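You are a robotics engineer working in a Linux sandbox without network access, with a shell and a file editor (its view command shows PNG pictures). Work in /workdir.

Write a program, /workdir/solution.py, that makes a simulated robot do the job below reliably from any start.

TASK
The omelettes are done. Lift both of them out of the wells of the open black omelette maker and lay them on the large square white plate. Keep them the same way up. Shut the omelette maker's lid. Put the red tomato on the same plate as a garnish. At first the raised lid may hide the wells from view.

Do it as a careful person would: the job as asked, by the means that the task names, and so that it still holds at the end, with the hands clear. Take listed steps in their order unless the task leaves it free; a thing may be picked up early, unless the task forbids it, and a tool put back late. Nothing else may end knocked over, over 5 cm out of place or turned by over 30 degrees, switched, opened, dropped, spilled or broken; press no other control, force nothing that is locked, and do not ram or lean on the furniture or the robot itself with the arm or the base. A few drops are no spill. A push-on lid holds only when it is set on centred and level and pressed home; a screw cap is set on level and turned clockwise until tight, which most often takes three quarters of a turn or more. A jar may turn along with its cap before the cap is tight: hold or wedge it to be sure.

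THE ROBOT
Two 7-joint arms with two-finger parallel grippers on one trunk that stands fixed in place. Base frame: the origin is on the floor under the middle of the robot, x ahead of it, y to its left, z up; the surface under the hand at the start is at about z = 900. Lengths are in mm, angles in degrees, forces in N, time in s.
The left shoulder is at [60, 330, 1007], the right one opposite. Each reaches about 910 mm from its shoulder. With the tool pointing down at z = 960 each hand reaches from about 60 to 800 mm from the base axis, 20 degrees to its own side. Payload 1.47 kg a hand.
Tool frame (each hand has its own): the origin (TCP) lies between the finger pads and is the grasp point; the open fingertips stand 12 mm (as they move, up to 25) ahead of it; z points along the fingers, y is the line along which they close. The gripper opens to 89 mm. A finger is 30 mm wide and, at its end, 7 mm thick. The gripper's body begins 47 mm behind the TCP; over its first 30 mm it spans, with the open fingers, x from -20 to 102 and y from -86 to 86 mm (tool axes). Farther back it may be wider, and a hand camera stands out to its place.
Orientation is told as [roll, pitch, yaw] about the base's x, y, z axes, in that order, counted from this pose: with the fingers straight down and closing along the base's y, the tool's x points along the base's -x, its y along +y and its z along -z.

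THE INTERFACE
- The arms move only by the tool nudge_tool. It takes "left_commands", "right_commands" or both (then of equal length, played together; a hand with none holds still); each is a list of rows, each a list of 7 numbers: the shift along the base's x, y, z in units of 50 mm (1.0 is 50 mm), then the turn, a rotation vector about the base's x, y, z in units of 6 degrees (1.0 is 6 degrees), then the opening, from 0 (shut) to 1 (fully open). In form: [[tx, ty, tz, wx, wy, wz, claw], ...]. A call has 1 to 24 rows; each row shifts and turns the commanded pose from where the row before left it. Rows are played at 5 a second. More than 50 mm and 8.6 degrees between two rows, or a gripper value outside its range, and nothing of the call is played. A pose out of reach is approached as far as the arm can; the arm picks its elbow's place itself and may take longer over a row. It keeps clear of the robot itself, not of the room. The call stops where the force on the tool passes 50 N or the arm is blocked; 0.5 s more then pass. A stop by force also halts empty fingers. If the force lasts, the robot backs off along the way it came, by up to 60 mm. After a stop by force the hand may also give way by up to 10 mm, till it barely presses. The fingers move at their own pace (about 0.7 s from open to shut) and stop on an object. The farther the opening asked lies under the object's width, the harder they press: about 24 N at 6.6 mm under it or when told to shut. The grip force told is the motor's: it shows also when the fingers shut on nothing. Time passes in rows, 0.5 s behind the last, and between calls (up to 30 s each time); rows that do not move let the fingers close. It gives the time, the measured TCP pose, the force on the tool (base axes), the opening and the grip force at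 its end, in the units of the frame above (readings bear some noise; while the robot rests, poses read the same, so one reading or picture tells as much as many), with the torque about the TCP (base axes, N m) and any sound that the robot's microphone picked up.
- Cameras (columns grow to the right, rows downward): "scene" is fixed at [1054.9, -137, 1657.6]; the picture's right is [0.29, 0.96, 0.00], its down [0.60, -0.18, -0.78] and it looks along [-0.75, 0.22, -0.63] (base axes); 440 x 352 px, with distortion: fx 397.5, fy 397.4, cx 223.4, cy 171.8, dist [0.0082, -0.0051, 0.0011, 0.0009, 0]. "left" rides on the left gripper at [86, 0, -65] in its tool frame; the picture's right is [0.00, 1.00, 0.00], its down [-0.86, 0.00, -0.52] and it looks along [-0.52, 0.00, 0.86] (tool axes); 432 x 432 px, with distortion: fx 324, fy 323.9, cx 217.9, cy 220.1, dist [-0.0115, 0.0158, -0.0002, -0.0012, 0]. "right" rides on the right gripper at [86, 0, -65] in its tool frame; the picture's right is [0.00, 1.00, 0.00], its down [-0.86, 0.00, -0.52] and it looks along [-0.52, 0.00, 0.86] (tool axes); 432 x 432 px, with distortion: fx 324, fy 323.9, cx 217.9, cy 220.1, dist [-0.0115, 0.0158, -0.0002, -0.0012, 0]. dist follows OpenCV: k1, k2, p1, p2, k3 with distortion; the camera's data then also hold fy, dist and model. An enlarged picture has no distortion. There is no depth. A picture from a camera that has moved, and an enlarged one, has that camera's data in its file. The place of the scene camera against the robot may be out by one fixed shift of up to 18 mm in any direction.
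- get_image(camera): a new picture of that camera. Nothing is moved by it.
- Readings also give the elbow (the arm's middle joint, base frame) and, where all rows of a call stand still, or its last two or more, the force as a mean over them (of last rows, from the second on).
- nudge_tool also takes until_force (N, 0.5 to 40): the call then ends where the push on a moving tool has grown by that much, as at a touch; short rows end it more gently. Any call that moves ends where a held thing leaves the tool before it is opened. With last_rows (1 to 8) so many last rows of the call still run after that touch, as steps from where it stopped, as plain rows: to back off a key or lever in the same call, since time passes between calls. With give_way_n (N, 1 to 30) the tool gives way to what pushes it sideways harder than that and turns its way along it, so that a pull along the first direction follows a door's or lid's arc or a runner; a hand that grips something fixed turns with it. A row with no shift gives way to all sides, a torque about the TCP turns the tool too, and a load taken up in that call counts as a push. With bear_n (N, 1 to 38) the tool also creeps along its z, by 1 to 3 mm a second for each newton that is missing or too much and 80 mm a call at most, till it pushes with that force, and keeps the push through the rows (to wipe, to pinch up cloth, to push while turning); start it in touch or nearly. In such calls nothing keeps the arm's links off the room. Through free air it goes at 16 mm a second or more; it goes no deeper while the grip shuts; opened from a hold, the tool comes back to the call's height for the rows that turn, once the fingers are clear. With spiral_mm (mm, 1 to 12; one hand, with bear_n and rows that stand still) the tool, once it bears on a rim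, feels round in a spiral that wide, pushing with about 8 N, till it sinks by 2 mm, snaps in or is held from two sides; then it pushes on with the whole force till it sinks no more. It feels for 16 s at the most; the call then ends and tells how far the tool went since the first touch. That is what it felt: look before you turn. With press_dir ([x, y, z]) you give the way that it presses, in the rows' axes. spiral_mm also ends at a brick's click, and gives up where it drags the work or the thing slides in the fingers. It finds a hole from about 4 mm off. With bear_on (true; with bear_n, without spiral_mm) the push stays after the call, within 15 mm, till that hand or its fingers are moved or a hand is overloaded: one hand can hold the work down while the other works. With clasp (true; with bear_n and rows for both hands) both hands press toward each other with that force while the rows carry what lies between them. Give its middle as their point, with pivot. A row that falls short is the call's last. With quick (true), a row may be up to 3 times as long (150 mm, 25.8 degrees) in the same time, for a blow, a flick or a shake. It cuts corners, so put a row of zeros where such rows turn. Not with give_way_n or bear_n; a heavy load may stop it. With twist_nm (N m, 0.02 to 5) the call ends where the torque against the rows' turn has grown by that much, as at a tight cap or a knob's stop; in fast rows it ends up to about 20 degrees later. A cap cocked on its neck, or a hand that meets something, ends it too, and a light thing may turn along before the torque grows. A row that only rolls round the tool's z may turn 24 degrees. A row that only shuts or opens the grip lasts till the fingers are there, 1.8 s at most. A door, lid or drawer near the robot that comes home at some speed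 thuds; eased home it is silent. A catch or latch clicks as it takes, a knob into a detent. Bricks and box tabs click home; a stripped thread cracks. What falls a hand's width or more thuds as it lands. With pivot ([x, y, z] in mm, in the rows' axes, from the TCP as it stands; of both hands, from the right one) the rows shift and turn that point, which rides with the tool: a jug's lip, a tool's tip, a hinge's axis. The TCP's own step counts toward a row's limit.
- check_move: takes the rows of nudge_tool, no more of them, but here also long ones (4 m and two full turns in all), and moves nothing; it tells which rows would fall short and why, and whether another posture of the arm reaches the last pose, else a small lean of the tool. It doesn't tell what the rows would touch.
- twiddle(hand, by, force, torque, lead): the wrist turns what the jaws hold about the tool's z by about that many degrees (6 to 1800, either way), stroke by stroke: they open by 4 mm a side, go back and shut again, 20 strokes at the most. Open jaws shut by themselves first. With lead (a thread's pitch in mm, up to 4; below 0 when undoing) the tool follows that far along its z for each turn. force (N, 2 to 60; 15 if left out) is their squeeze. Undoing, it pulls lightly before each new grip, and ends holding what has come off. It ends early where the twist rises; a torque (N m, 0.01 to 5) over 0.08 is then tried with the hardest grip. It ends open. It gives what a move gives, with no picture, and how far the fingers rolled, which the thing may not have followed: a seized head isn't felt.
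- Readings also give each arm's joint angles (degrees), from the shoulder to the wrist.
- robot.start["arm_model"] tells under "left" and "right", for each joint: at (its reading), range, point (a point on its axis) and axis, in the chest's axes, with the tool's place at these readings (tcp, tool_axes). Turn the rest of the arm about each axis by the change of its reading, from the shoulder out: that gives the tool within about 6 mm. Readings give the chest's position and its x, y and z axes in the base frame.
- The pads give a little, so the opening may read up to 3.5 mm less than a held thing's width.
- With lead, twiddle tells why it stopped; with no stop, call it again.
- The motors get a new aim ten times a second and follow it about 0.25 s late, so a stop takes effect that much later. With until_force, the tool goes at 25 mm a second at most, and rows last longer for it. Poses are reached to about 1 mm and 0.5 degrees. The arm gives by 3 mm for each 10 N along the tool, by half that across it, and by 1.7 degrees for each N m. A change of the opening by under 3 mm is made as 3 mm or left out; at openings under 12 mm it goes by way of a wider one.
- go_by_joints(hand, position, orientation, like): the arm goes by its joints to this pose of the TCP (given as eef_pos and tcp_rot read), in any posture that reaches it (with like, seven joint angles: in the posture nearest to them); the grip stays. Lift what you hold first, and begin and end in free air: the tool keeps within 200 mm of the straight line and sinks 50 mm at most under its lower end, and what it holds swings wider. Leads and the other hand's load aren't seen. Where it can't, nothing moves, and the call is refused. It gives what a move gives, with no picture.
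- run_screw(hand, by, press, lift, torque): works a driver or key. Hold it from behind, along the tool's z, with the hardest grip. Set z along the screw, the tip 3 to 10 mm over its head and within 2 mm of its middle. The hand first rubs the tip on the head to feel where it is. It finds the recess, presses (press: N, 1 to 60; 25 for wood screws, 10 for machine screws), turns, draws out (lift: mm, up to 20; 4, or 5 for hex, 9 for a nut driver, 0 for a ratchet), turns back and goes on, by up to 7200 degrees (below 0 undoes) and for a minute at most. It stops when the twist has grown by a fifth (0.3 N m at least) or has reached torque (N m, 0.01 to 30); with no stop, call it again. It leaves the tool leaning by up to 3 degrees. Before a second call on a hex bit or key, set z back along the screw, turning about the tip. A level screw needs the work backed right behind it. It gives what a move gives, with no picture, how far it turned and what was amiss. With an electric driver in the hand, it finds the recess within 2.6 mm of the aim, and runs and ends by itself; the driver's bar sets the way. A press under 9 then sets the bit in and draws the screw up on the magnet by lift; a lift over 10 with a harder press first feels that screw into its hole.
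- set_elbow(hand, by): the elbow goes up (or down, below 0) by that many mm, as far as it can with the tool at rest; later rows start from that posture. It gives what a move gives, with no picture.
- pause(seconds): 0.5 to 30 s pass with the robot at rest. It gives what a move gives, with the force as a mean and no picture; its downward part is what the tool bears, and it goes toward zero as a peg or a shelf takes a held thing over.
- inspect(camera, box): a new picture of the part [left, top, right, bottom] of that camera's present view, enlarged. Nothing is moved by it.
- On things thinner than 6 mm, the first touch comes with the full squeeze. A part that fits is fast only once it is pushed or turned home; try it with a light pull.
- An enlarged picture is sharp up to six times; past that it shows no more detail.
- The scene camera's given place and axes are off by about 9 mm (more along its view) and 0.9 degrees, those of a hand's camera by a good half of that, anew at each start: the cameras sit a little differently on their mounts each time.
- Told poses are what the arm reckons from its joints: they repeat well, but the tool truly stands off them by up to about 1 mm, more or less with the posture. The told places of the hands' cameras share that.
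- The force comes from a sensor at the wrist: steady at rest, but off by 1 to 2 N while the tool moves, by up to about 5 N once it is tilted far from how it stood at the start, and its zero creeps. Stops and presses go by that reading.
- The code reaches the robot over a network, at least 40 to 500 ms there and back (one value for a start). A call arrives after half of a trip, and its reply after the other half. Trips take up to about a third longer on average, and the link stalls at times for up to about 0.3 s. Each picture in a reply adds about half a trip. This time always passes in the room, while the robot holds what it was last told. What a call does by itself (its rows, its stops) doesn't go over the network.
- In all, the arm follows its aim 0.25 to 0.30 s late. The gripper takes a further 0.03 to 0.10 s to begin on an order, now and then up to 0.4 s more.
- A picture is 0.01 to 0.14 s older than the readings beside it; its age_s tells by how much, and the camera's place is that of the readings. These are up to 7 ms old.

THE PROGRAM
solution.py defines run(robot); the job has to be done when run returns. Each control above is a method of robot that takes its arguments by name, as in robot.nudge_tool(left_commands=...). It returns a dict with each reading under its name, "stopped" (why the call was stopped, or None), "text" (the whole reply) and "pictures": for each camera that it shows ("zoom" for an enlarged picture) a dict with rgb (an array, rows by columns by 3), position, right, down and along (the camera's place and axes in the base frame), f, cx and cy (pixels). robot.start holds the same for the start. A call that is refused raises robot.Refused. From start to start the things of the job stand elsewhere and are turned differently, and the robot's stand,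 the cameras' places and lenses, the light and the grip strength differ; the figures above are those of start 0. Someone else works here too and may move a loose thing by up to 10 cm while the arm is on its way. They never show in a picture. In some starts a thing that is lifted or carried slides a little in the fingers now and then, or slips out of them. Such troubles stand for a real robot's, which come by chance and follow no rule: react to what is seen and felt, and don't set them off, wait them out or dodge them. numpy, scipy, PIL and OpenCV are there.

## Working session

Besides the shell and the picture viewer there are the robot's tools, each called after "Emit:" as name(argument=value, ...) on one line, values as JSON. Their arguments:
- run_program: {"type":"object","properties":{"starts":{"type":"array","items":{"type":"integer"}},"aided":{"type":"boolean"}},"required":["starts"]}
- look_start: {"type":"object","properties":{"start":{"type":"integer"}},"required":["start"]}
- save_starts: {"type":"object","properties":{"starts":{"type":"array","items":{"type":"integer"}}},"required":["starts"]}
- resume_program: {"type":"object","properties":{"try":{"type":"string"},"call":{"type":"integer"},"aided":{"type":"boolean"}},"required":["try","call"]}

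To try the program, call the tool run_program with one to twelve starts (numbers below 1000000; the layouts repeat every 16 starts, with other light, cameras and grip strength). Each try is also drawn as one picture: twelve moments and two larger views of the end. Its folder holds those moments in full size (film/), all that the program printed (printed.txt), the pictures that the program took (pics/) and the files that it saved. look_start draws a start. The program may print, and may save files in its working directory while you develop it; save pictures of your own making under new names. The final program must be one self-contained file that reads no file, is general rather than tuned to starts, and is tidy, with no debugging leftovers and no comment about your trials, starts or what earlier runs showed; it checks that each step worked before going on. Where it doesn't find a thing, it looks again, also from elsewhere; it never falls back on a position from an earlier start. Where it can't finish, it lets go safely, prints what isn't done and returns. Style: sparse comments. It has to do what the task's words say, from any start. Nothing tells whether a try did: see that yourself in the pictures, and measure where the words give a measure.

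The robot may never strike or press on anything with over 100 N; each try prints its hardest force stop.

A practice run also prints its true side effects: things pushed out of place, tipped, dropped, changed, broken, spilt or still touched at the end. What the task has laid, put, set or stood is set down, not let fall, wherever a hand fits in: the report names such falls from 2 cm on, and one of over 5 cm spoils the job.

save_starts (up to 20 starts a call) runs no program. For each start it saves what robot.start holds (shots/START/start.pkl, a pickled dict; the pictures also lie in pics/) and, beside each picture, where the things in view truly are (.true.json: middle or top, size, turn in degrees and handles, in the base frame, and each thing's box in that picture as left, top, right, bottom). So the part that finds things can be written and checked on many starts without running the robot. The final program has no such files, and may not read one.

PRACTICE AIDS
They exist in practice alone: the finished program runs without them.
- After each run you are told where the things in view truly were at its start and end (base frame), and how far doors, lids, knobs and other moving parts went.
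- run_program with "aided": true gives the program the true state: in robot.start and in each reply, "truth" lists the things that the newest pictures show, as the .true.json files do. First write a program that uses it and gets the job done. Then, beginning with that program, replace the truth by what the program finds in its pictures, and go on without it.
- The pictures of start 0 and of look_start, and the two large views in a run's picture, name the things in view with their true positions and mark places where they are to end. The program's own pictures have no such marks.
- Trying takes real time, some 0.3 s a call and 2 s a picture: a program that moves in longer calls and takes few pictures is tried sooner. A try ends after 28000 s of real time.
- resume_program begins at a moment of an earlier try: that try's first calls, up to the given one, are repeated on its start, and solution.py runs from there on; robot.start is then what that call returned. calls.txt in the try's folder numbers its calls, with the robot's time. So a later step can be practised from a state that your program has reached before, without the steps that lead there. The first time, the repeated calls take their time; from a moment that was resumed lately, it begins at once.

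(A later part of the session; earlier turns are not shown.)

Emit:
resume_program(try="039_start100", call=102)

```text
start 100: the program ran to its end; ended at 168 s after 0 calls; force stops 0; side effects: tomato is still touched; picture: runs/041_start100/film.png
truly, at the start (base frame, mm): omelette middle [575.0, 162.0, 948.0]; square dinner plate middle [445.0, -34.0, 915.0], turned 89.0 degrees; omelette middle [598.0, 262.0, 948.0]; omelette maker lid middle [489.0, 233.0, 1038.0], turned to 99.0 degrees (shut 0.0, open 99.0); tomato middle [352.0, -222.0, 934.0]; omelette maker switch middle [469.0, 238.0, 1032.0], turned to -11.0 degrees (shut -11.0, open 11.0); spinach leaf middle [546.0, -177.0, 979.0], turned -167.0 degrees; spinach leaf middle [559.0, -184.0, 975.0], turned -8.0 degrees; spinach leaf middle [554.0, -203.0, 968.0], turned -20.0 degrees; spinach leaf middle [564.0, -185.0, 970.0], turned -38.0 degrees; spinach leaf middle [571.0, -215.0, 984.0], turned 131.0 degrees; spinach leaf middle [553.0, -179.0, 954.0], turned 68.0 degrees; spinach leaf middle [595.0, -179.0, 988.0], turned -95.0 degrees; spinach leaf middle [578.0, -153.0, 958.0], turned -119.0 degrees; spinach leaf middle [588.0, -189.0, 978.0], turned -87.0 degrees; spinach leaf middle [598.0, -159.0, 971.0], turned 100.0 degrees
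truly, at the end (base frame, mm): omelette middle [463.0, -76.0, 919.0]; square dinner plate middle [445.0, -34.0, 915.0], turned 90.0 degrees; omelette middle [464.0, -4.0, 919.0]; omelette maker lid middle [607.0, 208.0, 970.0], turned to -0.0 degrees (shut 0.0, open 99.0); tomato middle [351.0, -222.0, 947.0]; measuring jug middle [446.0, -365.0, 941.0], turned -112.0 degrees; small whisk middle [427.0, -379.0, 982.0], turned 91.0 degrees; spinach leaf middle [546.0, -177.0, 979.0], turned -167.0 degrees; spinach leaf middle [554.0, -203.0, 968.0], turned -20.0 degrees; spinach leaf middle [553.0, -179.0, 954.0], turned 68.0 degrees; spinach leaf middle [566.0, -230.0, 958.0], turned 164.0 degrees; spinach leaf middle [559.0, -184.0, 975.0], turned -8.0 degrees; spinach leaf middle [564.0, -185.0, 970.0], turned -38.0 degrees; spinach leaf middle [571.0, -215.0, 984.0], turned 131.0 degrees; spinach leaf middle [582.0, -244.0, 970.0], turned 97.0 degrees; spinach leaf middle [578.0, -153.0, 958.0], turned -119.0 degrees
truly, parts that move: omelette maker lid turns from 0 (shut) to 99 (open) degrees: 99 at the start, -0 to 99 on the way, -0 at the end; omelette maker switch turns from -11 (shut) to 11 (open) degrees: -11 at the start, -11 to -11 on the way, -11 at the end
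167.6 [351.2, -222.6, 955.7] w 64.8 g 5.5 F [0.5, -0.5, -2.0] stopped in row 2 (right hand): the held thing left the tool; the commanded pose is now the measured one
```

Emit:
resume_program(try="036_start90", call=100)

```text
start 90: the program ran to its end; ended at 171 s after 0 calls; force stops 0; side effects: tomato is still touched; picture: runs/042_start90/film.png
truly, at the start (base frame, mm): omelette middle [625.0, 112.0, 948.0]; square dinner plate middle [496.0, -84.0, 915.0], turned 89.0 degrees; omelette middle [648.0, 212.0, 948.0]; omelette maker lid middle [539.0, 183.0, 1038.0], turned to 99.0 degrees (shut 0.0, open 99.0); tomato middle [449.0, -275.0, 934.0]; omelette maker switch middle [519.0, 188.0, 1032.0], turned to -11.0 degrees (shut -11.0, open 11.0); spinach leaf middle [596.0, -227.0, 979.0], turned -167.0 degrees; spinach leaf middle [609.0, -234.0, 975.0], turned -8.0 degrees
truly, at the end (base frame, mm): omelette middle [513.0, -123.0, 919.0]; square dinner plate middle [496.0, -85.0, 915.0], turned 89.0 degrees; omelette middle [516.0, -50.0, 920.0]; omelette maker lid middle [655.0, 160.0, 970.0], turned to -0.0 degrees (shut 0.0, open 99.0); tomato middle [449.0, -275.0, 979.0]; measuring jug middle [496.0, -415.0, 941.0], turned -112.0 degrees; spinach leaf middle [596.0, -227.0, 979.0], turned -167.0 degrees; spinach leaf middle [604.0, -253.0, 968.0], turned -20.0 degrees; spinach leaf middle [603.0, -229.0, 954.0], turned 68.0 degrees; spinach leaf middle [609.0, -234.0, 975.0], turned -8.0 degrees; spinach leaf middle [616.0, -280.0, 958.0], turned 164.0 degrees; spinach leaf middle [621.0, -265.0, 984.0], turned 131.0 degrees; spinach leaf middle [614.0, -235.0, 970.0], turned -38.0 degrees; spinach leaf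 middle [632.0, -294.0, 970.0], turned 97.0 degrees; spinach leaf middle [638.0, -239.0, 978.0], turned -87.0 degrees; spinach leaf middle [628.0, -203.0, 958.0], turned -119.0 degrees
truly, parts that move: omelette maker lid turns from 0 (shut) to 99 (open) degrees: 99 at the start, -0 to 99 on the way, -0 at the end; omelette maker switch turns from -11 (shut) to 11 (open) degrees: -11 at the start, -11 to -11 on the way, -11 at the end
170.8 [447.8, -275.9, 986.1] w 64.4 g 3.4 F [0.0, -0.1, -1.9] None
```

Emit:
resume_program(try="039_start100", call=103)

```text
start 100: the program ran to its end; ended at 170 s after 0 calls; force stops 0; side effects: tomato is still touched; picture: runs/043_start100/film.png
truly, at the start (base frame, mm): omelette middle [575.0, 162.0, 948.0]; square dinner plate middle [445.0, -34.0, 915.0], turned 89.0 degrees; omelette middle [598.0, 262.0, 948.0]; omelette maker lid middle [489.0, 233.0, 1038.0], turned to 99.0 degrees (shut 0.0, open 99.0); tomato middle [352.0, -222.0, 934.0]; omelette maker switch middle [469.0, 238.0, 1032.0], turned to -11.0 degrees (shut -11.0, open 11.0); spinach leaf middle [546.0, -177.0, 979.0], turned -167.0 degrees; spinach leaf middle [559.0, -184.0, 975.0], turned -8.0 degrees; spinach leaf middle [554.0, -203.0, 968.0], turned -20.0 degrees; spinach leaf middle [564.0, -185.0, 970.0], turned -38.0 degrees; spinach leaf middle [571.0, -215.0, 984.0], turned 131.0 degrees; spinach leaf middle [553.0, -179.0, 954.0], turned 68.0 degrees; spinach leaf middle [595.0, -179.0, 988.0], turned -95.0 degrees; spinach leaf middle [578.0, -153.0, 958.0], turned -119.0 degrees; spinach leaf middle [588.0, -189.0, 978.0], turned -87.0 degrees; spinach leaf middle [598.0, -159.0, 971.0], turned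 100.0 degrees
truly, at the end (base frame, mm): omelette middle [485.0, -34.0, 920.0]; square dinner plate middle [471.0, 8.0, 917.0], turned 84.0 degrees; omelette middle [492.0, 37.0, 921.0]; omelette maker lid middle [607.0, 209.0, 970.0], turned to -0.0 degrees (shut 0.0, open 99.0); tomato middle [401.0, -53.0, 952.0]; spinach leaf middle [546.0, -177.0, 979.0], turned -167.0 degrees; spinach leaf middle [553.0, -179.0, 954.0], turned 68.0 degrees; spinach leaf middle [578.0, -153.0, 958.0], turned -119.0 degrees; spinach leaf middle [559.0, -184.0, 975.0], turned -8.0 degrees; spinach leaf middle [554.0, -203.0, 968.0], turned -20.0 degrees; spinach leaf middle [598.0, -144.0, 967.0], turned -65.0 degrees; spinach leaf middle [598.0, -159.0, 971.0], turned 100.0 degrees; spinach leaf middle [606.0, -156.0, 975.0], turned 150.0 degrees; spinach leaf middle [588.0, -189.0, 978.0], turned -87.0 degrees; spinach leaf middle [595.0, -179.0, 988.0], turned -95.0 degrees; spinach leaf middle [571.0, -215.0, 984.0], turned 131.0 degrees
truly, parts that move: omelette maker lid turns from 0 (shut) to 99 (open) degrees: 99 at the start, -0 to 99 on the way, -0 at the end; omelette maker switch turns from -11 (shut) to 11 (open) degrees: -11 at the start, -11 to -11 on the way, -11 at the end
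169.9 [400.6, -46.0, 955.4] w 64.4 g 5.0 F [0.6, -0.1, -2.0] None
```

Emit:
resume_program(try="036_start90", call=101)

```text
start 90: the program ran to its end; ended at 172 s after 0 calls; force stops 0; side effects: tomato was let fall 4 cm into its place; picture: runs/044_start90/film.png
truly, at the start (base frame, mm): omelette middle [625.0, 112.0, 948.0]; square dinner plate middle [496.0, -84.0, 915.0], turned 89.0 degrees; omelette middle [648.0, 212.0, 948.0]; omelette maker lid middle [539.0, 183.0, 1038.0], turned to 99.0 degrees (shut 0.0, open 99.0); tomato middle [449.0, -275.0, 934.0]; omelette maker switch middle [519.0, 188.0, 1032.0], turned to -11.0 degrees (shut -11.0, open 11.0); spinach leaf middle [596.0, -227.0, 979.0], turned -167.0 degrees; spinach leaf middle [609.0, -234.0, 975.0], turned -8.0 degrees
truly, at the end (base frame, mm): omelette middle [513.0, -122.0, 919.0]; square dinner plate middle [497.0, -84.0, 915.0], turned 89.0 degrees; omelette middle [516.0, -49.0, 920.0]; omelette maker lid middle [655.0, 160.0, 970.0], turned to -0.0 degrees (shut 0.0, open 99.0); tomato middle [389.0, -370.0, 934.0]; spinach leaf middle [596.0, -227.0, 979.0], turned -167.0 degrees; spinach leaf middle [603.0, -229.0, 954.0], turned 68.0 degrees; spinach leaf middle [609.0, -234.0, 975.0], turned -8.0 degrees; spinach leaf middle [604.0, -253.0, 968.0], turned -20.0 degrees; spinach leaf middle [628.0, -203.0, 958.0], turned -119.0 degrees; spinach leaf middle [621.0, -265.0, 984.0], turned 131.0 degrees; spinach leaf middle [616.0, -280.0, 958.0], turned 164.0 degrees; spinach leaf middle [638.0, -239.0, 978.0], turned -87.0 degrees; spinach leaf middle [648.0, -209.0, 971.0], turned 100.0 degrees; spinach leaf middle [648.0, -194.0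, 967.0], turned -65.0 degrees; spinach leaf middle [645.0, -229.0, 988.0], turned -95.0 degrees
truly, parts that move: omelette maker lid turns from 0 (shut) to 99 (open) degrees: 99 at the start, -0 to 99 on the way, -0 at the end; omelette maker switch turns from -11 (shut) to 11 (open) degrees: -11 at the start, -11 to -11 on the way, -11 at the end
172.3 [450.6, -175.5, 986.7] w 64.0 g 0.2 F [0.0, -0.3, 0.2] stopped in row 5 (right hand): the held thing left the tool; the commanded pose is now the measured one
```

```bash
cd /workdir && cat src/b_job.py
```

```text
class Arm:
    """One arm with its gripper and its camera."""

    def __init__(self, job, side):
        self.job, self.side, self.sign = job, side, 1 if side == 'left' else -1
        self.opening = FULLY_OPEN
        self.shoulder = np.add(job.state['chest position'], job.state['arm_model'][side]['point'][0])
        picture = job.state['pictures'][side]
        told = View(picture)
        self.told_mount = self.mount = self.R.T @ (told.position - self.p), self.R.T @ told.axes
        self.backdrop = 1.0
        self.first_view = self.view(picture)

    def reading(self, name):
        return np.array(self.job.state[f'{self.side}_{name}'], float)

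    p = property(lambda self: self.reading('eef_pos'))
    R = property(lambda self: Rotation.from_euler('xyz', self.reading('tcp_rot'), degrees=True).as_matrix() @ TOOL_DOWN)
    width = property(lambda self: float(self.reading('width')))
    grip = property(lambda self: float(self.reading('grip_force')))
    force = property(lambda self: self.reading('wrist_force'))
    tip = property(lambda self: self.p + self.R[:, 2] * tip_ahead(self.width))

    def view(self, picture):
        """The picture as taken from the present pose. With the jaws open it also tells how the camera sits."""
        if self.width > FULLY_OPEN - 1:
            own = View(picture, *self.told_mount)
            self.backdrop = np.maximum(self.backdrop, against_fingers(own))
            self.mount = find_mount(own, self.backdrop) or self.mount
        return View(picture, self.p + self.R @ self.mount[0], self.R @ self.mount[1])

    def look(self):
        return self.view(self.job.robot.get_image(camera=self.side)['pictures'][self.side])

    def wrist_room(self, p, yaw):
        """How far this yaw is from the end of the wrist's turn, where the camera faces the shoulder."""
        x, y, _ = p - self.shoulder
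        return (self.sign * (yaw - math.degrees(math.atan2(y, x))) + 60) % 360 - 60

    def unwind(self):
        if self.reading('joint angles')[6] > 60:
            self.travel(*[(self.p, turn(UP, -self.sign * angle) @ self.R) for angle in (90, 180, 270)])

    def pose(self, p, yaw, roll=0):
        """The fingers down at this yaw, as far as the wrist's turn and the arm's reach allow."""
        yaw += self.sign * max(-5 - self.wrist_room(p, yaw), 0)
        R = turn((1, 0, 0), roll) @ pointing_down(yaw)
        for lean in range(46):
            leaning = turn(np.cross(p - self.shoulder, UP), lean) @ R
            wrist = p - 247 * leaning[:, 2] - self.shoulder
            along = wrist @ leaning[:, 2]
            if math.hypot(along, math.sqrt(wrist @ wrist - along ** 2) - 76) <= 632:
                break
        return p, leaning

    def play(self, rows, **options):
        """Plays the rows and tells why they were stopped, if they were."""
        for first in range(0, len(rows), 24):
            commands = {self.side + '_commands': np.array(rows[first:first + 24], float).tolist()}
            self.job.state = self.job.robot.nudge_tool(**commands, **options)
            if self.job.state['stopped']:
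                return self.job.state['stopped']
        return None

    def move(self, *way, step=35, start=None, **options):
        (p, R), rows = start or (self.p, self.R), []
        for q, Q in way:
            spin = Rotation.from_matrix(Q @ R.T).as_rotvec(degrees=True)
            count = max(1, math.ceil(max(np.linalg.norm(q - p) / step, np.linalg.norm(spin) / min(7, step / 2))))
            rows += [[*((q - p) / count / 50), *(spin / count / 6), self.opening / FULLY_OPEN]] * count
            p, R = q, Q
        return self.play(rows, **options)

    def travel(self, *way, **options):
        """A move through free air, which has to arrive."""
        stopped = self.move(*way, **options)
        if stopped and 'left the tool' in stopped:
            stopped = self.move(*way, **options)
        if stopped or np.linalg.norm(self.p - way[-1][0]) > 25:
            raise Failed(f'the {self.side} arm did not get through ({stopped or "out of reach"})')

    def shift(self, by, **options):
        return self.move((self.p + by, self.R), **options)

    def jaws(self, opening, rows=1, **options):
        self.opening = float(np.clip(opening, 0, FULLY_OPEN))
        return self.play([[0, 0, 0, 0, 0, 0, self.opening / FULLY_OPEN]] * rows, **options)

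    def lower(self, pose, force, slack):
        """Goes down to a touch; goes on where that comes more than the slack above the pose and does not last."""
        for _ in range(3):
            before = self.force[2]
            stopped = self.move(pose, step=3, until_force=force)
            if not stopped or self.p[2] - pose[0][2] < slack or self.force[2] - before > force:
                return

    def let_go(self):
        """Sets down whatever the fingers hold, and lifts them clear."""
        if self.grip > 0.8:
            self.move((at(self.p, min(self.p[2], TABLE + 27)), self.R), step=4, until_force=4)
        self.jaws(self.width + 20)
        self.move((at(self.p, max(self.p[2], TABLE + 190)), self.R), step=5, until_force=8)


class Job:
    def __init__(self, robot):
        self.robot, self.state = robot, robot.start
        self.left, self.right = Arm(self, 'left'), Arm(self, 'right')
        self.maker = self.plate = None
        self.egg = np.zeros((0, 2))
        self.served = []

    def by_maker(self, u, v, height, yaw):
        """A pose of the left hand, given in the maker's frame."""
        return self.left.pose(self.maker.point(u, v, TABLE + height), self.maker.yaw + yaw)

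    def locate_lid(self):
        """Looks at the raised lid from behind and updates the maker's frame; False if it is not seen."""
        self.left.opening = FULLY_OPEN
        for u, v in ((-190, 0), (-190, 0), (-230, -50), (-210, 60)):
            self.left.travel(self.by_maker(u, v, 360, 0))
            found = find_lid(self.left.look(), self.maker)
            if found:
                moved, self.maker = apart(found.origin, self.maker.origin), found
                if moved < 15:
                    return True
        return False

    def find_things(self):
        left, right = self.left, self.right
        left.unwind()
        right.unwind()
        self.plate = find_plate(right.first_view)
        for x, y in ((310, -90), (310, -230), (400, -150), (380, -330)):
            if self.plate is None:
                right.travel(right.pose(np.array([x, y, TABLE + 360]), 0))
                self.plate = find_plate(right.look())
        if self.plate is None:
            raise Failed('the square plate was not found')
        self.watch_plate()

        self.maker = find_lid(left.first_view)
        for x, y in ((290, 220), (250, 120), (340, 300), (380, 160)):
            if self.maker is None:
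                left.travel(left.pose(np.array([x, y, TABLE + 380]), 0))
                self.maker = find_lid(left.look())
        if self.maker is None or not self.locate_lid():
            raise Failed('the open omelette maker was not found')

    def watch_plate(self):
        """With the right hand's camera, updates the plate's place and the egg on it."""
        for x, y in ((-190, -190), (-190, -190), (-150, -130), (-110, -230)):
            pose = self.right.pose(at(self.plate + (x, y, 0), TABLE + 360), -5, roll=15)
            if np.linalg.norm(pose[0] - self.right.p) > 25:
                self.right.opening = FULLY_OPEN
                self.right.travel(pose)
            view = self.right.look()
            found = find_plate(view, self.plate)
            if found is not None:
                self.plate, self.egg = found, egg_on_plate(view, found)
                return view
        raise Failed('the square plate is no longer seen')

    def over_maker(self, p):
        u, v = self.maker.local(p)
        return -10 < u < 220 and abs(v) < 112

    def in_well(self, p):
        u, v = self.maker.local(p)
        return math.hypot(u - WELL[0], abs(v) - WELL[1]) < 18

    def omelette_height(self, p):
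        """The height of an omelette's middle if it lies here."""
        if self.over_maker(p):
            return HINGE_Z + (-3 if self.in_well(p) else 9)
        out = apart(p, self.plate)
        return PLATE_FLOOR_Z + 11 + np.interp(out, (55, 110), (0, 14)) if out < 125 else TABLE + 14

    def beside_lid(self):
        """Where the left hand passes between the wells and the plate."""
        return self.by_maker(75, -150, 140, 180)

    def hover(self, p, yaw, height):
        """Brings the left hand over this place, by way of the lid's side if need be."""
        way = [self.beside_lid()] if self.over_maker(p) != self.over_maker(self.left.p) else []
        u, v = self.maker.local(p)
        if abs(v) < 200 and u < 60:
            p = self.maker.point(60, v, 0)
        self.left.travel(*way, self.left.pose(at(p, TABLE + height), yaw))

    def see_omelette(self, view, near):
        """The omelette nearest this place that is not served yet, or None."""
        for _ in range(2):
            found = [o for o in find_omelettes(view, at(near, self.omelette_height(near)))
                     if all(apart(o.centre - self.plate, spot) > 25 for spot in self.served)]
            if not found:
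                return None
            near = found[0].centre
        return found[0]

    def sight_omelette(self, near, yaw):
        """Finds an omelette at or round this place, and measures it again with the hand lined up over it."""
        maker = self.maker
        for u, v, height in ((0, 0, HOVER), (0, 0, 180), (50, -60, 190), (50, 60, 190), (0, -110, 190)):
            self.hover(near + u * maker.u + v * maker.v, yaw, height)
            for look in range(3):
                found = self.see_omelette(self.left.look(), near)
                if found is None:
                    break
                near, last_yaw, yaw = found.centre, yaw, (found.axis - maker.yaw - 90) % 180 + maker.yaw + 90
                lined_up = height == HOVER and apart(near, self.left.p) < 12 and abs(yaw - last_yaw) < 10
                if lined_up or look == 2:
                    return near, yaw
                height = HOVER
                self.hover(near, yaw, height)
        raise Failed('an omelette was not found')

    def take_omelette(self, centre, yaw):
        """Slides the fingertips down the well's walls while they close, then lifts; False if nothing is held."""
        left, in_well = self.left, self.in_well(centre)
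        left.opening = 56 if in_well else 68
        above = left.pose(at(centre, centre[2] + 11 + tip_ahead(left.opening)), yaw)
        left.travel(left.pose(at(centre, above[0][2] + 25), yaw))
        if left.move(above, step=5, until_force=6):
            left.shift(30 * UP)
            return False
        opening = left.opening
        while opening >= 28 or opening >= 20 and left.grip < 3.3:
            left.jaws(opening, 5, bear_n=7 if in_well else 3)
            opening -= 4 if opening > 28 else 3
        left.move((at(left.p, max(left.p[2] + 36, PLATE_RIM_Z + 48)), left.R), step=8)
        return self.holds_omelette()

    def holds_omelette(self):
        """Tightens a slackening grip, and tells whether it holds."""
        if 0.7 < self.left.grip < 2 and self.left.opening > 18:
            self.left.jaws(self.left.opening - 3)
        return self.left.grip > 0.9

    def lay_omelette(self, side, yaw):
        """Carries the held omelette low to a free spot on the plate and sets it down."""
        left = self.left
        offset, end_yaw = free_spot(self.egg, np.array([18, 36 * side]), 180 - 20 * side, 32, 21, 75)
        carry_z, ahead = PLATE_RIM_Z + 22 + tip_ahead(left.width), tip_ahead(left.width)
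        if self.over_maker(left.p):
            u = max(self.maker.local(left.p)[0], WELL[0])
            left.move(left.pose(self.maker.point(u, -135, left.p[2]), yaw), step=25)
        for _ in range(3):
            if not self.holds_omelette():
                return
            left.move(left.pose(at(self.plate + offset, carry_z), end_yaw), step=25)
            before, found = self.plate, find_plate(self.right.look(), self.plate, needed=0.62)
            self.plate = before if found is None else found
            if apart(self.plate, before) < 8:
                break
        if self.holds_omelette():
            left.lower(left.pose(at(self.plate + offset, PLATE_FLOOR_Z + ahead), end_yaw), 1.2, 5)

    def serve_omelette(self, side):
        left = self.left
        near, yaw = self.maker.point(WELL[0], side * WELL[1], 0), self.maker.yaw + 180 - 35 * side
        egg_before = self.egg
        for _ in range(6):
            left.opening = 68
            near, yaw = self.sight_omelette(near, yaw)
            if self.take_omelette(near, yaw):
                self.lay_omelette(side, yaw)
            near, yaw = left.tip, math.degrees(math.atan2(-left.R[0, 1], left.R[1, 1])) % 360
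            left.jaws(left.width + 12)
            left.opening = 52
            left.shift(7 * UP)
            left.travel(left.pose(at(left.p, TABLE + HOVER), yaw))
            left.travel(self.beside_lid())
            self.watch_plate()
            if len(self.egg) - len(egg_before) > 2800 and np.linalg.norm(self.egg, axis=1).max() < 113:
                self.served.append(self.egg.mean(0))
                return
        raise Failed('an omelette did not stay on the plate')

    def reach_wells(self):
        """Turns the hand round above the lid and lowers it to the wells; starts over if they are not there."""
        left = self.left
        for _ in range(3):
            way = [self.by_maker(-150, -30, 340, 90), self.by_maker(-70, -30, 315, 180),
                   self.by_maker(30, -20, 305, 180), self.by_maker(65, -10, 240, 180), self.by_maker(68, 0, 160, 180)]
            for part in (way[:1], way[1:3]):
                left.travel(*part)
                left.look()
            if not left.move(*way[3:], step=5, until_force=8):
                seen = find_omelettes(left.look(), self.maker.point(WELL[0], 0, HINGE_Z - 3))
                if not seen or self.in_well(seen[0].centre):
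                    return
            left.travel(*[(p, R) for p, R in way[::-1] if p[2] > left.p[2]])
            if not self.locate_lid():
                break
        raise Failed('the wells were not reached')

    def serve_omelettes(self):
        self.reach_wells()
        for side in (-1, 1):
            self.serve_omelette(side)
        self.left.travel(self.by_maker(-100, -230, 230, 143), self.by_maker(-190, -120, 340, 83))

    def at_handle(self, angle, lean, depth):
        """The pose that pinches the handle's band at this angle of the lid, with the fingers leaning outward."""
        maker = self.maker
        band = turn(maker.v, -angle) @ (BAND[0] * maker.u + BAND[1] * UP)
        R = turn(maker.v, -lean) @ pointing_down(maker.yaw + 90)
        return maker.point(0, 0, HINGE_Z) + band + R[:, 2] * (depth - tip_ahead(26)), R

    def lower_lid(self):
        """Takes the lid by its handle, since it would slam, and leads it down. Gives the angle it was held to."""
        left, maker, held_to = self.left, self.maker, LID_OPEN
        left.opening = 50
        left.travel((maker.point(-150, 0, TABLE + 335), self.at_handle(LID_OPEN, 25, 0)[1]),
                    self.at_handle(LID_OPEN, LEAN_OPEN, -35))
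        last = self.at_handle(LID_OPEN, LEAN_OPEN, PINCH_DEPTH)
        if not left.move(last, step=5, until_force=6):
            left.jaws(0)
            slack, idle = np.zeros(3), left.force
            for angle in (90, 80, 70, 60, 50, 40, 30, 20, 12, 6):
                p, R = self.at_handle(angle, np.interp(angle, (12, 40), (LEAN_SHUT, LEAN_OPEN)), PINCH_DEPTH)
                if left.width > 15:
                    left.move((p + slack, R), step=12, start=last)
                if left.width <= 15:
                    break
                last, held_to = (p + slack, R), angle
                outward = turn(maker.v, -angle) @ maker.u
                slack = slack + 0.4 * outward * np.clip((left.force - idle) @ outward, -10, 10)
            else:
                self.maker = Frame(*maker.point((left.p - p) @ maker.u, 0, 0)[:2], maker.yaw)
                left.shift(-30 * UP, step=2, until_force=4)
                for opening in np.arange(left.width + 3, 44, 3):
                    left.jaws(opening)
        left.shift(-60 * left.R[:, 2])
        return held_to

    def lid_rests_shut(self):
        """Feels for the handle's top, where it is with the lid shut."""
        left = self.left
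        left.opening = 0
        above, R = self.at_handle(0, LEAN_SHUT, -45)
        if left.p[2] > TABLE + 200:
            left.travel(self.by_maker(110, 0, 290, 90))
        left.travel((above, R))
        stopped = left.move(self.at_handle(0, LEAN_SHUT, 8), step=3, until_force=5)
        height = left.tip[2] - HINGE_Z
        left.travel((above, R))
        return 'force' in (stopped or '') and height < 22

    def shut_lid(self):
        left = self.left
        for _ in range(3):
            if not self.locate_lid():
                raise Failed('the raised lid is no longer seen')
            if self.lower_lid() < LID_BALANCE:
                break
            left.travel((at(left.p, TABLE + 340), left.R))
        else:
            raise Failed('the lid could not be taken by its handle')
        if not self.lid_rests_shut():
            raise Failed('the lid did not come to rest shut')
        left.opening = FULLY_OPEN
        left.travel(self.by_maker(20, 0, 230, 45), self.by_maker(-170, 60, 340, 0))

    def tomato_height(self, p):
        return (PLATE_FLOOR_Z - 1 if apart(p, self.plate) < 115 else TABLE) + TOMATO_RADIUS

    def see_tomato(self, view):
        found = find_tomato(view, TABLE + TOMATO_RADIUS)
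        if found is not None and apart(found, self.plate) < 115:
            return find_tomato(view, self.tomato_height(found))
        return found

    def search_tomato(self):
        """Finds the tomato from the plate's lookout, or else from above the table to the right of the plate."""
        right = self.right
        found = self.see_tomato(self.watch_plate())
        for x, y in ((-20, -300), (100, -220), (-120, -420), (60, -450), (0, -60)):
            if found is None:
                right.travel(right.pose(at(self.plate + (x, y, 0), TABLE + 330), -25))
                found = self.see_tomato(right.look())
        if found is None:
            raise Failed('the tomato was not found')
        return found

    def take_tomato(self, tomato, choice):
        """Grips the tomato from above. Gives the height at which its way to the plate is free, or None."""
        right, views = self.right, []
        for offset, height, yaw in (((-50, 0, 0), 300, -25), ((0, 0, 0), 250, -100)):
            right.travel(right.pose(at(tomato + offset, TABLE + height), yaw))
            views.append(right.look())
            found = self.see_tomato(views[-1])
            if found is None or apart(found, tomato) > 25:
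                return None
            tomato = found
        clutter = Clutter(views, tomato)
        yaws = [yaw for yaw in range(-15, -256, -15) if right.wrist_room(tomato, yaw) > 20]
        yaw = sorted(yaws, key=lambda a: clutter.crowding(tomato + 7 * UP, a, self.plate) + abs(a + 90) / 1200)[choice]
        right.travel(right.pose(at(tomato, TABLE + 215), yaw))
        for height in (105, 62):
            if right.move(right.pose(tomato + height * UP, yaw), step=5, until_force=5):
                return None
            found = self.see_tomato(right.look())
            if found is None or apart(found, tomato) > 15:
                return None
            tomato = found
        if right.move(right.pose(tomato + 55 * UP, yaw), right.pose(tomato + 7 * UP, yaw), step=5, until_force=4):
            return None
        if not self.close_on_tomato():
            return None
        lane = [at(p + 35 * heading(a), TABLE + 60) for p in np.linspace(tomato, self.plate, 20)
                for a in range(0, 360, 60) if apart(p, self.plate) > 150 and apart(p, tomato) > 60]
        return TABLE + (165 if lane and clutter.share(np.array(lane)) > 0.15 else 86)

    def close_on_tomato(self):
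        """Closes in the jaws' smallest steps until the grip bears; False if nothing is between them."""
        for opening in range(76, 57, -3):
            self.right.jaws(opening)
            if self.right.grip > TOMATO_GRIP:
                return True
        return False

    def lay_tomato(self, carry_z):
        right = self.right
        offset, yaw = free_spot(self.egg, np.array([-42, 0]), -90, 0, 24, 50)
        right.move((at(right.p, carry_z), right.R), step=12)
        for _ in range(3):
            if right.grip < 1.5:
                return
            goal = self.plate + offset
            halfway = Rotation.from_matrix([right.R, pointing_down(yaw)]).mean().as_matrix()
            right.move((at((right.p + goal) / 2, right.p[2]), halfway), right.pose(at(goal, right.p[2]), yaw), step=25)
            before, found = self.plate, find_plate(self.left.look(), self.plate, needed=0.62)
            self.plate = before if found is None or apart(found, before) < 12 else found
            if self.plate is before:
                break
        if right.grip > 1.5:
            right.move(right.pose(at(goal, TABLE + 75), yaw), step=12)
            right.lower(right.pose(at(goal, PLATE_FLOOR_Z + 25), yaw), 2, 18)

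    def garnish(self):
        right = self.right
        for attempt in range(8):
            tomato = self.search_tomato()
            if apart(tomato, self.plate) < 75:
                return
            carry_z = self.take_tomato(tomato, attempt // 2)
            if carry_z:
                self.lay_tomato(carry_z)
            right.jaws(80 if carry_z else FULLY_OPEN)
            right.travel((at(right.p, max(right.p[2], TABLE + 215)), right.R))
            right.travel(right.pose(at(right.p, TABLE + 270), -120))
        raise Failed('the tomato did not stay on the plate')


def run(robot):
    job = Job(robot)
    steps = [('finding the plate and the omelette maker', job.find_things),
             ('laying both omelettes on the plate', job.serve_omelettes),
             ('shutting the lid', job.shut_lid),
             ('putting the tomato on the plate', job.garnish)]
    for done, (_, step) in enumerate(steps):
        try:
            step()
        except (Failed, robot.Refused) as trouble:
            print(f'Stopped: {trouble}. Not done: {"; ".join(name for name, _ in steps[done:])}.')
            job.left.let_go()
            job.right.let_go()
            return
    print('Both omelettes and the tomato are on the plate, and the lid is shut.')
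```

```bash
cd /workdir && cat src/a_vision.py; cat dev/build.sh; cat dev/inj.sh; ls dev
```

```text
"""Serve two omelettes from an omelette maker on a square plate, shut the lid and add a tomato.

The left hand moves the omelettes and the lid; the right hand watches the plate and moves the tomato.
Lengths are in mm and angles in degrees. Places on the maker are given from its hinge: u toward the
handle, v to the left.
"""
import itertools
import math
from collections import namedtuple

import cv2
import numpy as np
from scipy.spatial import cKDTree
from scipy.spatial.transform import Rotation

UP = np.array([0.0, 0.0, 1.0])
TOOL_DOWN = np.diag([-1.0, 1.0, -1.0])
FULLY_OPEN = 89.0

TABLE = 900.0
HINGE_Z = TABLE + 54
LID_OPEN = 99.0
LID_BALANCE = 75.0  # below this angle the lid's own weight shuts it
BAND = (204.0, 8.0)  # the handle's outer band: along the lid and above it
PINCH_DEPTH = 12.0  # how far the fingertips reach past the band's middle
LEAN_OPEN, LEAN_SHUT = 55.0, 20.0  # the fingers' outward lean on the handle
WELL = (71.0, 51.0)  # a well's middle: u and |v|
HOVER = 125.0  # the height from which an omelette is measured
PLATE_RIM_Z = TABLE + 26
PLATE_FLOOR_Z = TABLE + 10
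TOMATO_RADIUS = 33.5
TOMATO_GRIP = 3.5  # N

Omelette = namedtuple('Omelette', 'centre axis')


class Failed(Exception):
    """A step that could not be done."""


def unit(a):
    return a / np.linalg.norm(a, axis=-1, keepdims=True)


def turn(axis, degrees):
    return Rotation.from_rotvec(np.multiply.outer(np.radians(degrees), unit(np.asarray(axis, float)))).as_matrix()


def heading(degrees):
    a = np.radians(degrees)
    return np.stack([np.cos(a), np.sin(a), np.zeros_like(a)], -1)


def at(p, z):
    return np.array([p[0], p[1], z], float)


def apart(p, q):
    return math.hypot(p[0] - q[0], p[1] - q[1])


def pointing_down(yaw):
    return turn(UP, yaw) @ TOOL_DOWN


def tip_ahead(width):
    """How far the fingertips stand ahead of the TCP at this opening."""
    return math.sqrt(55 ** 2 - (width / 2 - 9) ** 2) - 30


def blur(layer, sigma):
    return cv2.GaussianBlur(layer, (0, 0), sigma)


def disc(size):
    return cv2.getStructuringElement(cv2.MORPH_ELLIPSE, (size, size))


class Frame:
    """A thing's place on the table."""

    def __init__(self, x, y, yaw):
        self.origin, self.yaw = np.array([x, y, 0.0]), yaw
        self.u, self.v = heading(yaw), heading(yaw + 90)

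    def point(self, u, v, z):
        return self.origin + u * self.u + v * self.v + z * UP

    def local(self, p):
        return (p - self.origin) @ self.u, (p - self.origin) @ self.v


class View:
    """An undistorted picture with its camera's place and axes (right, down, along)."""

    def __init__(self, picture, position=None, axes=None):
        self.position = np.array(picture['position'], float) if position is None else position
        self.axes = np.array([picture[k] for k in ('right', 'down', 'along')], float).T if axes is None else axes
        self.focal = np.array([picture['f'], picture.get('fy', picture['f'])])
        self.middle = np.array([picture['cx'], picture['cy']])
        rgb = np.asarray(picture['rgb'], np.float32)
        K = np.array([[self.focal[0], 0, self.middle[0]], [0, self.focal[1], self.middle[1]], [0, 0, 1]])
        dist = np.array(picture.get('dist', np.zeros(5)), float)
        maps = cv2.initUndistortRectifyMap(K, dist, None, K, rgb.shape[1::-1], cv2.CV_32FC1)
        self.rgb = cv2.remap(rgb, *maps, cv2.INTER_LINEAR, borderMode=cv2.BORDER_REPLICATE)

    def pixels(self, points):
        c = (points - self.position) @ self.axes
        return c[..., :2] / np.maximum(c[..., 2:], 1.0) * self.focal + self.middle

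    def ray(self, pixel):
        return unit(self.axes @ np.append((pixel - self.middle) / self.focal, 1.0))

    def on_level(self, pixel, z):
        ray = self.ray(pixel)
        return self.position + ray * (z - self.position[2]) / ray[2]

    def sample(self, layer, points):
        """The layer's values at a 2-D array of points; NaN outside the picture."""
        return cv2.remap(layer, self.pixels(points).astype(np.float32), None, cv2.INTER_LINEAR,
                         borderValue=(math.nan,) * 3)


def on_table(poses):
    return turn(UP, poses[:, 2]), np.c_[poses[:, :2], np.zeros(len(poses))]


def fit_outline(view, layer, outline, contrast, guess, span, step, gaps, place=on_table):
    """The pose, coarse to fine, at which the layer is higher just inside an outline than outside.

    The outline is a pair of points and outward normals. Also gives the share of it that agrees.
    """
    points, normals = outline
    best, span, step = (np.array(a, float) for a in (guess, span, step))
    for gap in gaps:
        ticks = [np.linspace(-s, s, 2 * round(s / d) + 1) for s, d in zip(span, step)]
        poses = best + np.array(list(itertools.product(*ticks)))
        R, t = place(best[None])
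        pixel_size = np.linalg.norm(R[0] @ points.mean(0) + t[0] - view.position) / view.focal[0]
        smooth = blur(layer, float(np.clip(0.4 * gap / pixel_size, 0.6, 5)))
        scores = []
        for some in np.array_split(poses, len(poses) // 4000 + 1):
            R, t = place(some)
            inner, outer = (view.sample(smooth, (points + g * normals) @ R.transpose(0, 2, 1) + t[:, None])
                            for g in (-gap, gap))
            scores.append(np.nan_to_num(np.tanh((inner - outer) / contrast)).mean(1))
        scores = np.concatenate(scores)
        best, span, step = poses[scores.argmax()], 1.5 * step, step / 2
    return best, scores.max()


def finger_outline(width):
    y, z = width / 2, tip_ahead(width)
    edges = [((15, y + 7.6, z - 14), (15, y + 7.6, z - 2), (0, 1, 0)),
             ((15, y + 6, z), (15, y + 3, z), (0, 0, 1.4)),
             ((10, y, z - 0.4), (-10, y, z - 0.4), (0, -1, 0)),
             ((-13.8, y, z - 4), (-13.8, y, z - 24), (0, -1.4, 0))]
    points = np.vstack([np.linspace(a, b, 10) for a, b, _ in edges])
    normals = np.repeat([n for _, _, n in edges], 10, axis=0)
    return tuple(np.vstack([a, a * [1, -1, 1]]) for a in (points, normals))


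def against_fingers(view):
    """Brightness as a multiple of the open fingers' own, one of which fills the picture's lower corner."""
    grey = view.rgb.max(-1)
    return np.clip(grey / max(float(np.median(grey[-30:, :40])), 10.0), 1, 3)


def find_mount(view, backdrop):
    """A hand camera's true place and axes in the tool frame, from where the fingers cover the backdrop; or None."""
    position, axes = view.position, view.axes

    def place(errors):
        R = turn(axes[:, 2], errors[:, 3])
        return R, position - np.einsum('kij,kj->ki', R, position + errors[:, :3])

    error, score = fit_outline(view, -backdrop, finger_outline(FULLY_OPEN), 1.5, np.zeros(4),
                               (16, 16, 18, 0), (2, 2, 2, 1), (2.5, 1.2, 0.7, 0.5, 0.4, 0.4), place)
    return (position + error[:3], turn(axes[:, 2], -error[3]) @ axes) if score > 0.3 else None


def lid_outline():
    """The raised lid's edge in the maker's frame: half an ellipse on straight sides."""
    a = np.radians(np.linspace(0, 180, 40))
    side = np.linspace(40, 120, 9)
    flat = np.vstack([np.c_[130 + 87 * np.sin(a), 107 * np.cos(a)], [(u, v) for v in (107, -107) for u in side]])
    out = np.vstack([unit(np.c_[107 * np.sin(a), 87 * np.cos(a)]), [[0, 1]] * 9, [[0, -1]] * 9])
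    R = turn((0, 1, 0), -LID_OPEN)
    return np.c_[flat, np.full(len(flat), BAND[1])] @ R.T + HINGE_Z * UP, np.c_[out, np.zeros(len(out))] @ R.T


def find_lid(view, near=None):
    """The maker's frame, from its raised lid, or None."""
    darkness = -np.log(np.clip(view.rgb.max(-1), 40, 140))
    guess, span = ((520, 180, 0), (200, 220, 40)) if near is None else ((*near.origin[:2], near.yaw), (120, 120, 24))
    pose, score = fit_outline(view, darkness, lid_outline(), 0.6, guess, span, (8, 10, 8), (12, 6, 3, 2, 1.5, 1.5))
    return Frame(*pose) if score > 0.4 else None


def plate_rim(angles):
    """The rim's distance from the plate's middle: four arcs, with the corners rounded."""
    off = np.radians(np.subtract.outer(angles, 90 * np.arange(4)))
    arcs = np.sqrt(240 ** 2 - (116 * np.sin(off)) ** 2) - 116 * np.cos(off)
    return (arcs ** -40).sum(-1) ** (-1 / 40)


def find_plate(view, near=None, needed=0.75):
    """The square plate's middle, or None."""
    angles = np.arange(0.0, 360.0, 5.0)
    outline = heading(angles) * plate_rim(angles)[:, None] + PLATE_RIM_Z * UP, heading(angles)
    whiteness = np.log(view.rgb.min(-1) + 40)
    guess, span = ((500, -50, 0), (240, 400, 45)) if near is None else ((*near[:2], 0), (120, 120, 45))
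    pose, score = fit_outline(view, whiteness, outline, 0.04, guess, span, (8, 8, 15), (8, 5, 3, 2.5))
    return at(pose, 0) if score > needed else None


def redness(rgb):
    r, g, b = rgb.transpose(2, 0, 1)
    return (r - g - np.abs(g - b) / 2) / (r + 30)


def warmth(rgb):
    r, g, b = rgb.transpose(2, 0, 1)
    return np.where(r > g, r - b, 0) / (r + 40)


def opened(mask, size):
    return cv2.morphologyEx(mask.astype(np.uint8), cv2.MORPH_OPEN, disc(size))


def find_tomato(view, z):
    """The middle of a red ball of the tomato's size at this height, or None."""
    red = redness(blur(view.rgb, 0.8))
    _, _, stats, middles = cv2.connectedComponentsWithStats(opened(red > 0.3, 5))
    best, best_score = None, 0.55
    for area, pixel in zip(stats[1:, cv2.CC_STAT_AREA], middles[1:]):
        centre, ray = view.on_level(pixel, z), view.ray(pixel)
        whole = math.pi * (TOMATO_RADIUS * view.focal[0] / np.linalg.norm(centre - view.position)) ** 2
        if area < 0.25 * whole or ray[2] > -0.3:
            continue
        ring = turn(ray, np.arange(0.0, 360.0, 7.5)) @ unit(np.cross(ray, view.axes[:, 0]))
        pose, score = fit_outline(view, red, (TOMATO_RADIUS * ring + z * UP, ring), 0.2, (*centre[:2], 0),
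                                  (24, 24, 0), (3, 3, 1), (6, 4, 3, 3))
        if score > best_score:
            best, best_score = at(pose, z), score
    return best


def top_view(view, centre, reach):
    """The picture laid flat round this point at one pixel a millimetre, and each pixel's place."""
    ticks = np.arange(-reach, reach + 1.0)
    places = centre + np.stack([*np.meshgrid(ticks, ticks), np.zeros((len(ticks),) * 2)], -1)
    return np.nan_to_num(view.sample(blur(view.rgb, 0.8), places)), places


def find_omelettes(view, near):
    """The whole omelettes round this point and at its height, nearest first: brighter or warmer than their ground."""
    rgb, places = top_view(view, near, 190)
    glow, warm, red = 2 * rgb[..., 0] - rgb[..., 2], warmth(rgb), redness(rgb)
    seen = cv2.erode(rgb.any(-1).astype(np.uint8), disc(7), borderValue=0) > 0
    masks = [glow > level for level in (170, 210, 250)]
    masks += [(blur(warm, 1.5) > level) & (glow > 100) for level in np.arange(0.2, 0.6, 0.05)]
    masks += [blur(glow, 3) > level for level in range(230, 340, 15)]
    found = []
    for mask in masks:
        for contour in cv2.findContours(opened(mask, 3), cv2.RETR_LIST, cv2.CHAIN_APPROX_NONE)[0]:
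            area = cv2.contourArea(contour)
            if not 2600 < area < 6400 or area < 0.85 * cv2.contourArea(cv2.convexHull(contour)):
                continue
            inside = cv2.drawContours(np.zeros(mask.shape, np.uint8), [contour], 0, 1, -1) > 0
            centre = places[inside].mean(0)
            spread, axes = np.linalg.eigh(np.cov(places[inside][:, :2].T))
            width, length = 4 * np.sqrt(spread)
            shaped = 30 < width < 70 and 85 < length < 135 and seen[inside].all()
            coloured = np.median(warm[inside]) > 0.25 and np.median(red[inside]) < 0.3
            if shaped and coloured and all(apart(centre, o.centre) > 25 for o in found):
                found.append(Omelette(centre, math.degrees(math.atan2(axes[1, 1], axes[0, 1]))))
    return sorted(found, key=lambda o: apart(o.centre, near))


def egg_on_plate(view, plate):
    """Every square millimetre of omelette on the plate, as an offset from the plate's middle."""
    rgb, places = top_view(view, at(plate, PLATE_RIM_Z - 2), 115)
    offsets = (places - plate)[..., :2]
    within = np.linalg.norm(offsets, axis=-1) < 115
    warm = warmth(rgb)
    tomato = cv2.dilate(opened(redness(rgb) > 0.3, 15), disc(11)) > 0
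    egg = cv2.morphologyEx(opened(warm > np.percentile(warm[within], 35) + 0.17, 3), cv2.MORPH_CLOSE, disc(7))
    return offsets[opened((egg > 0) & within & ~tomato, 7) > 0]


def free_spot(egg, wish, yaw, half_length, radius, limit):
    """The offset and yaw nearest the wished ones at which a thing lies on the plate clear of the egg."""
    ticks = np.arange(-120.0, 121.0, 6.0)
    taken = cKDTree(np.vstack([egg, [[1e3, 1e3]]]))
    spots = wish + np.array(list(itertools.product(ticks, ticks)))
    options = []
    for change in (0, -20, 20, -40, 40):
        spines = spots[:, None] + np.linspace(-half_length, half_length, 5)[:, None] * heading(yaw + change)[:2]
        clearance = taken.query(spines)[0].min(1) - radius
        beyond = np.maximum(np.linalg.norm(spines, axis=-1).max(1) - limit, 0)
        cost = np.linalg.norm(spots - wish, axis=1) + abs(change) / 2 + 8 * np.maximum(4 - clearance, 0) + 20 * beyond
        options.append((cost.min(), at(spots[cost.argmin()], 0), yaw + change))
    return min(options, key=lambda option: option[0])[1:]


class Clutter:
    """Where things may stand round the tomato: the places that no view shows as bare table."""

    def __init__(self, views, tomato):
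        self.maps = []
        for view in views:
            shade = np.log(blur(view.rgb, 1.0) + 40)
            edges = np.hypot(*np.gradient(shade, axis=(0, 1))).max(-1) > 0.025
            radius = (TOMATO_RADIUS + 8) * view.focal[0] / np.linalg.norm(tomato - view.position)
            hidden = cv2.circle(np.zeros(edges.shape, np.uint8), view.pixels(tomato).astype(int).tolist(),
                                int(radius), 1, -1) > 0
            busy = blur(cv2.morphologyEx((edges & ~hidden).astype(np.float32), cv2.MORPH_CLOSE, disc(21)), 4)
            self.maps.append((view, np.where(hidden, np.float32('nan'), busy)))

    def share(self, points):
        seen = [view.sample(busy, points[None])[0] for view, busy in self.maps]
        return float(np.nan_to_num(np.fmin.reduce(seen), nan=0.3).mean())

    def crowding(self, tcp, yaw, plate):
        """How much is in the way of the open hand, with the fingers down at this place and yaw."""
        fingers = [(x, s * y, z) for x in (-18, 0, 18) for s in (-1, 1) for y, z in ((48, 12), (58, 10), (66, -20))]
        body = [(x, y, z) for x in (-20, 20, 60, 100) for y in (-86, -43, 0, 43, 86) for z in (-47, -90)]
        fingers, body = (tcp + np.array(part) @ pointing_down(yaw).T for part in (fingers, body))
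        on_rim = np.mean([p[2] < PLATE_RIM_Z + 8 and apart(p, plate) < 140 for p in fingers])
        return self.share(fingers) + self.share(body) + on_rim
#!/bin/bash
cd /workdir
if [ "$1" = final ]; then cat src/a_vision.py src/b_job.py > solution.py; else cat src/a_vision.py src/b_job.py $1 src/z_debug.py > solution.py; fi
python -m py_compile solution.py
#!/bin/bash
sed "s/@PLAN@/$1/" /workdir/dev/inject.py > /tmp/inj.py; /workdir/dev/build.sh /tmp/inj.py
aided.py
build.sh
e1.py
e10.py
e2.py
e3.py
e4.py
e5.py
e6.py
e7.py
e8.py
e9.py
exp_lid.py
final_036.py
geo.py
inj.sh
inj_maker.py
inject.py
lib.py
log.py
mat.py
mk.sh
moved.py
replay.py
sheet.py
sheet_left.png
sheet_right.png
sheet_scene.png
show.py
stats.py
sub.py
t1.py
t2.py
t3.py
t4.py
t5.py
t6.py
t7.py
t8.py
t9.py
u1.py
u2.py
u3.py
u4.py
u5.py
u6.py
v.png
v2.png
zs.py
```

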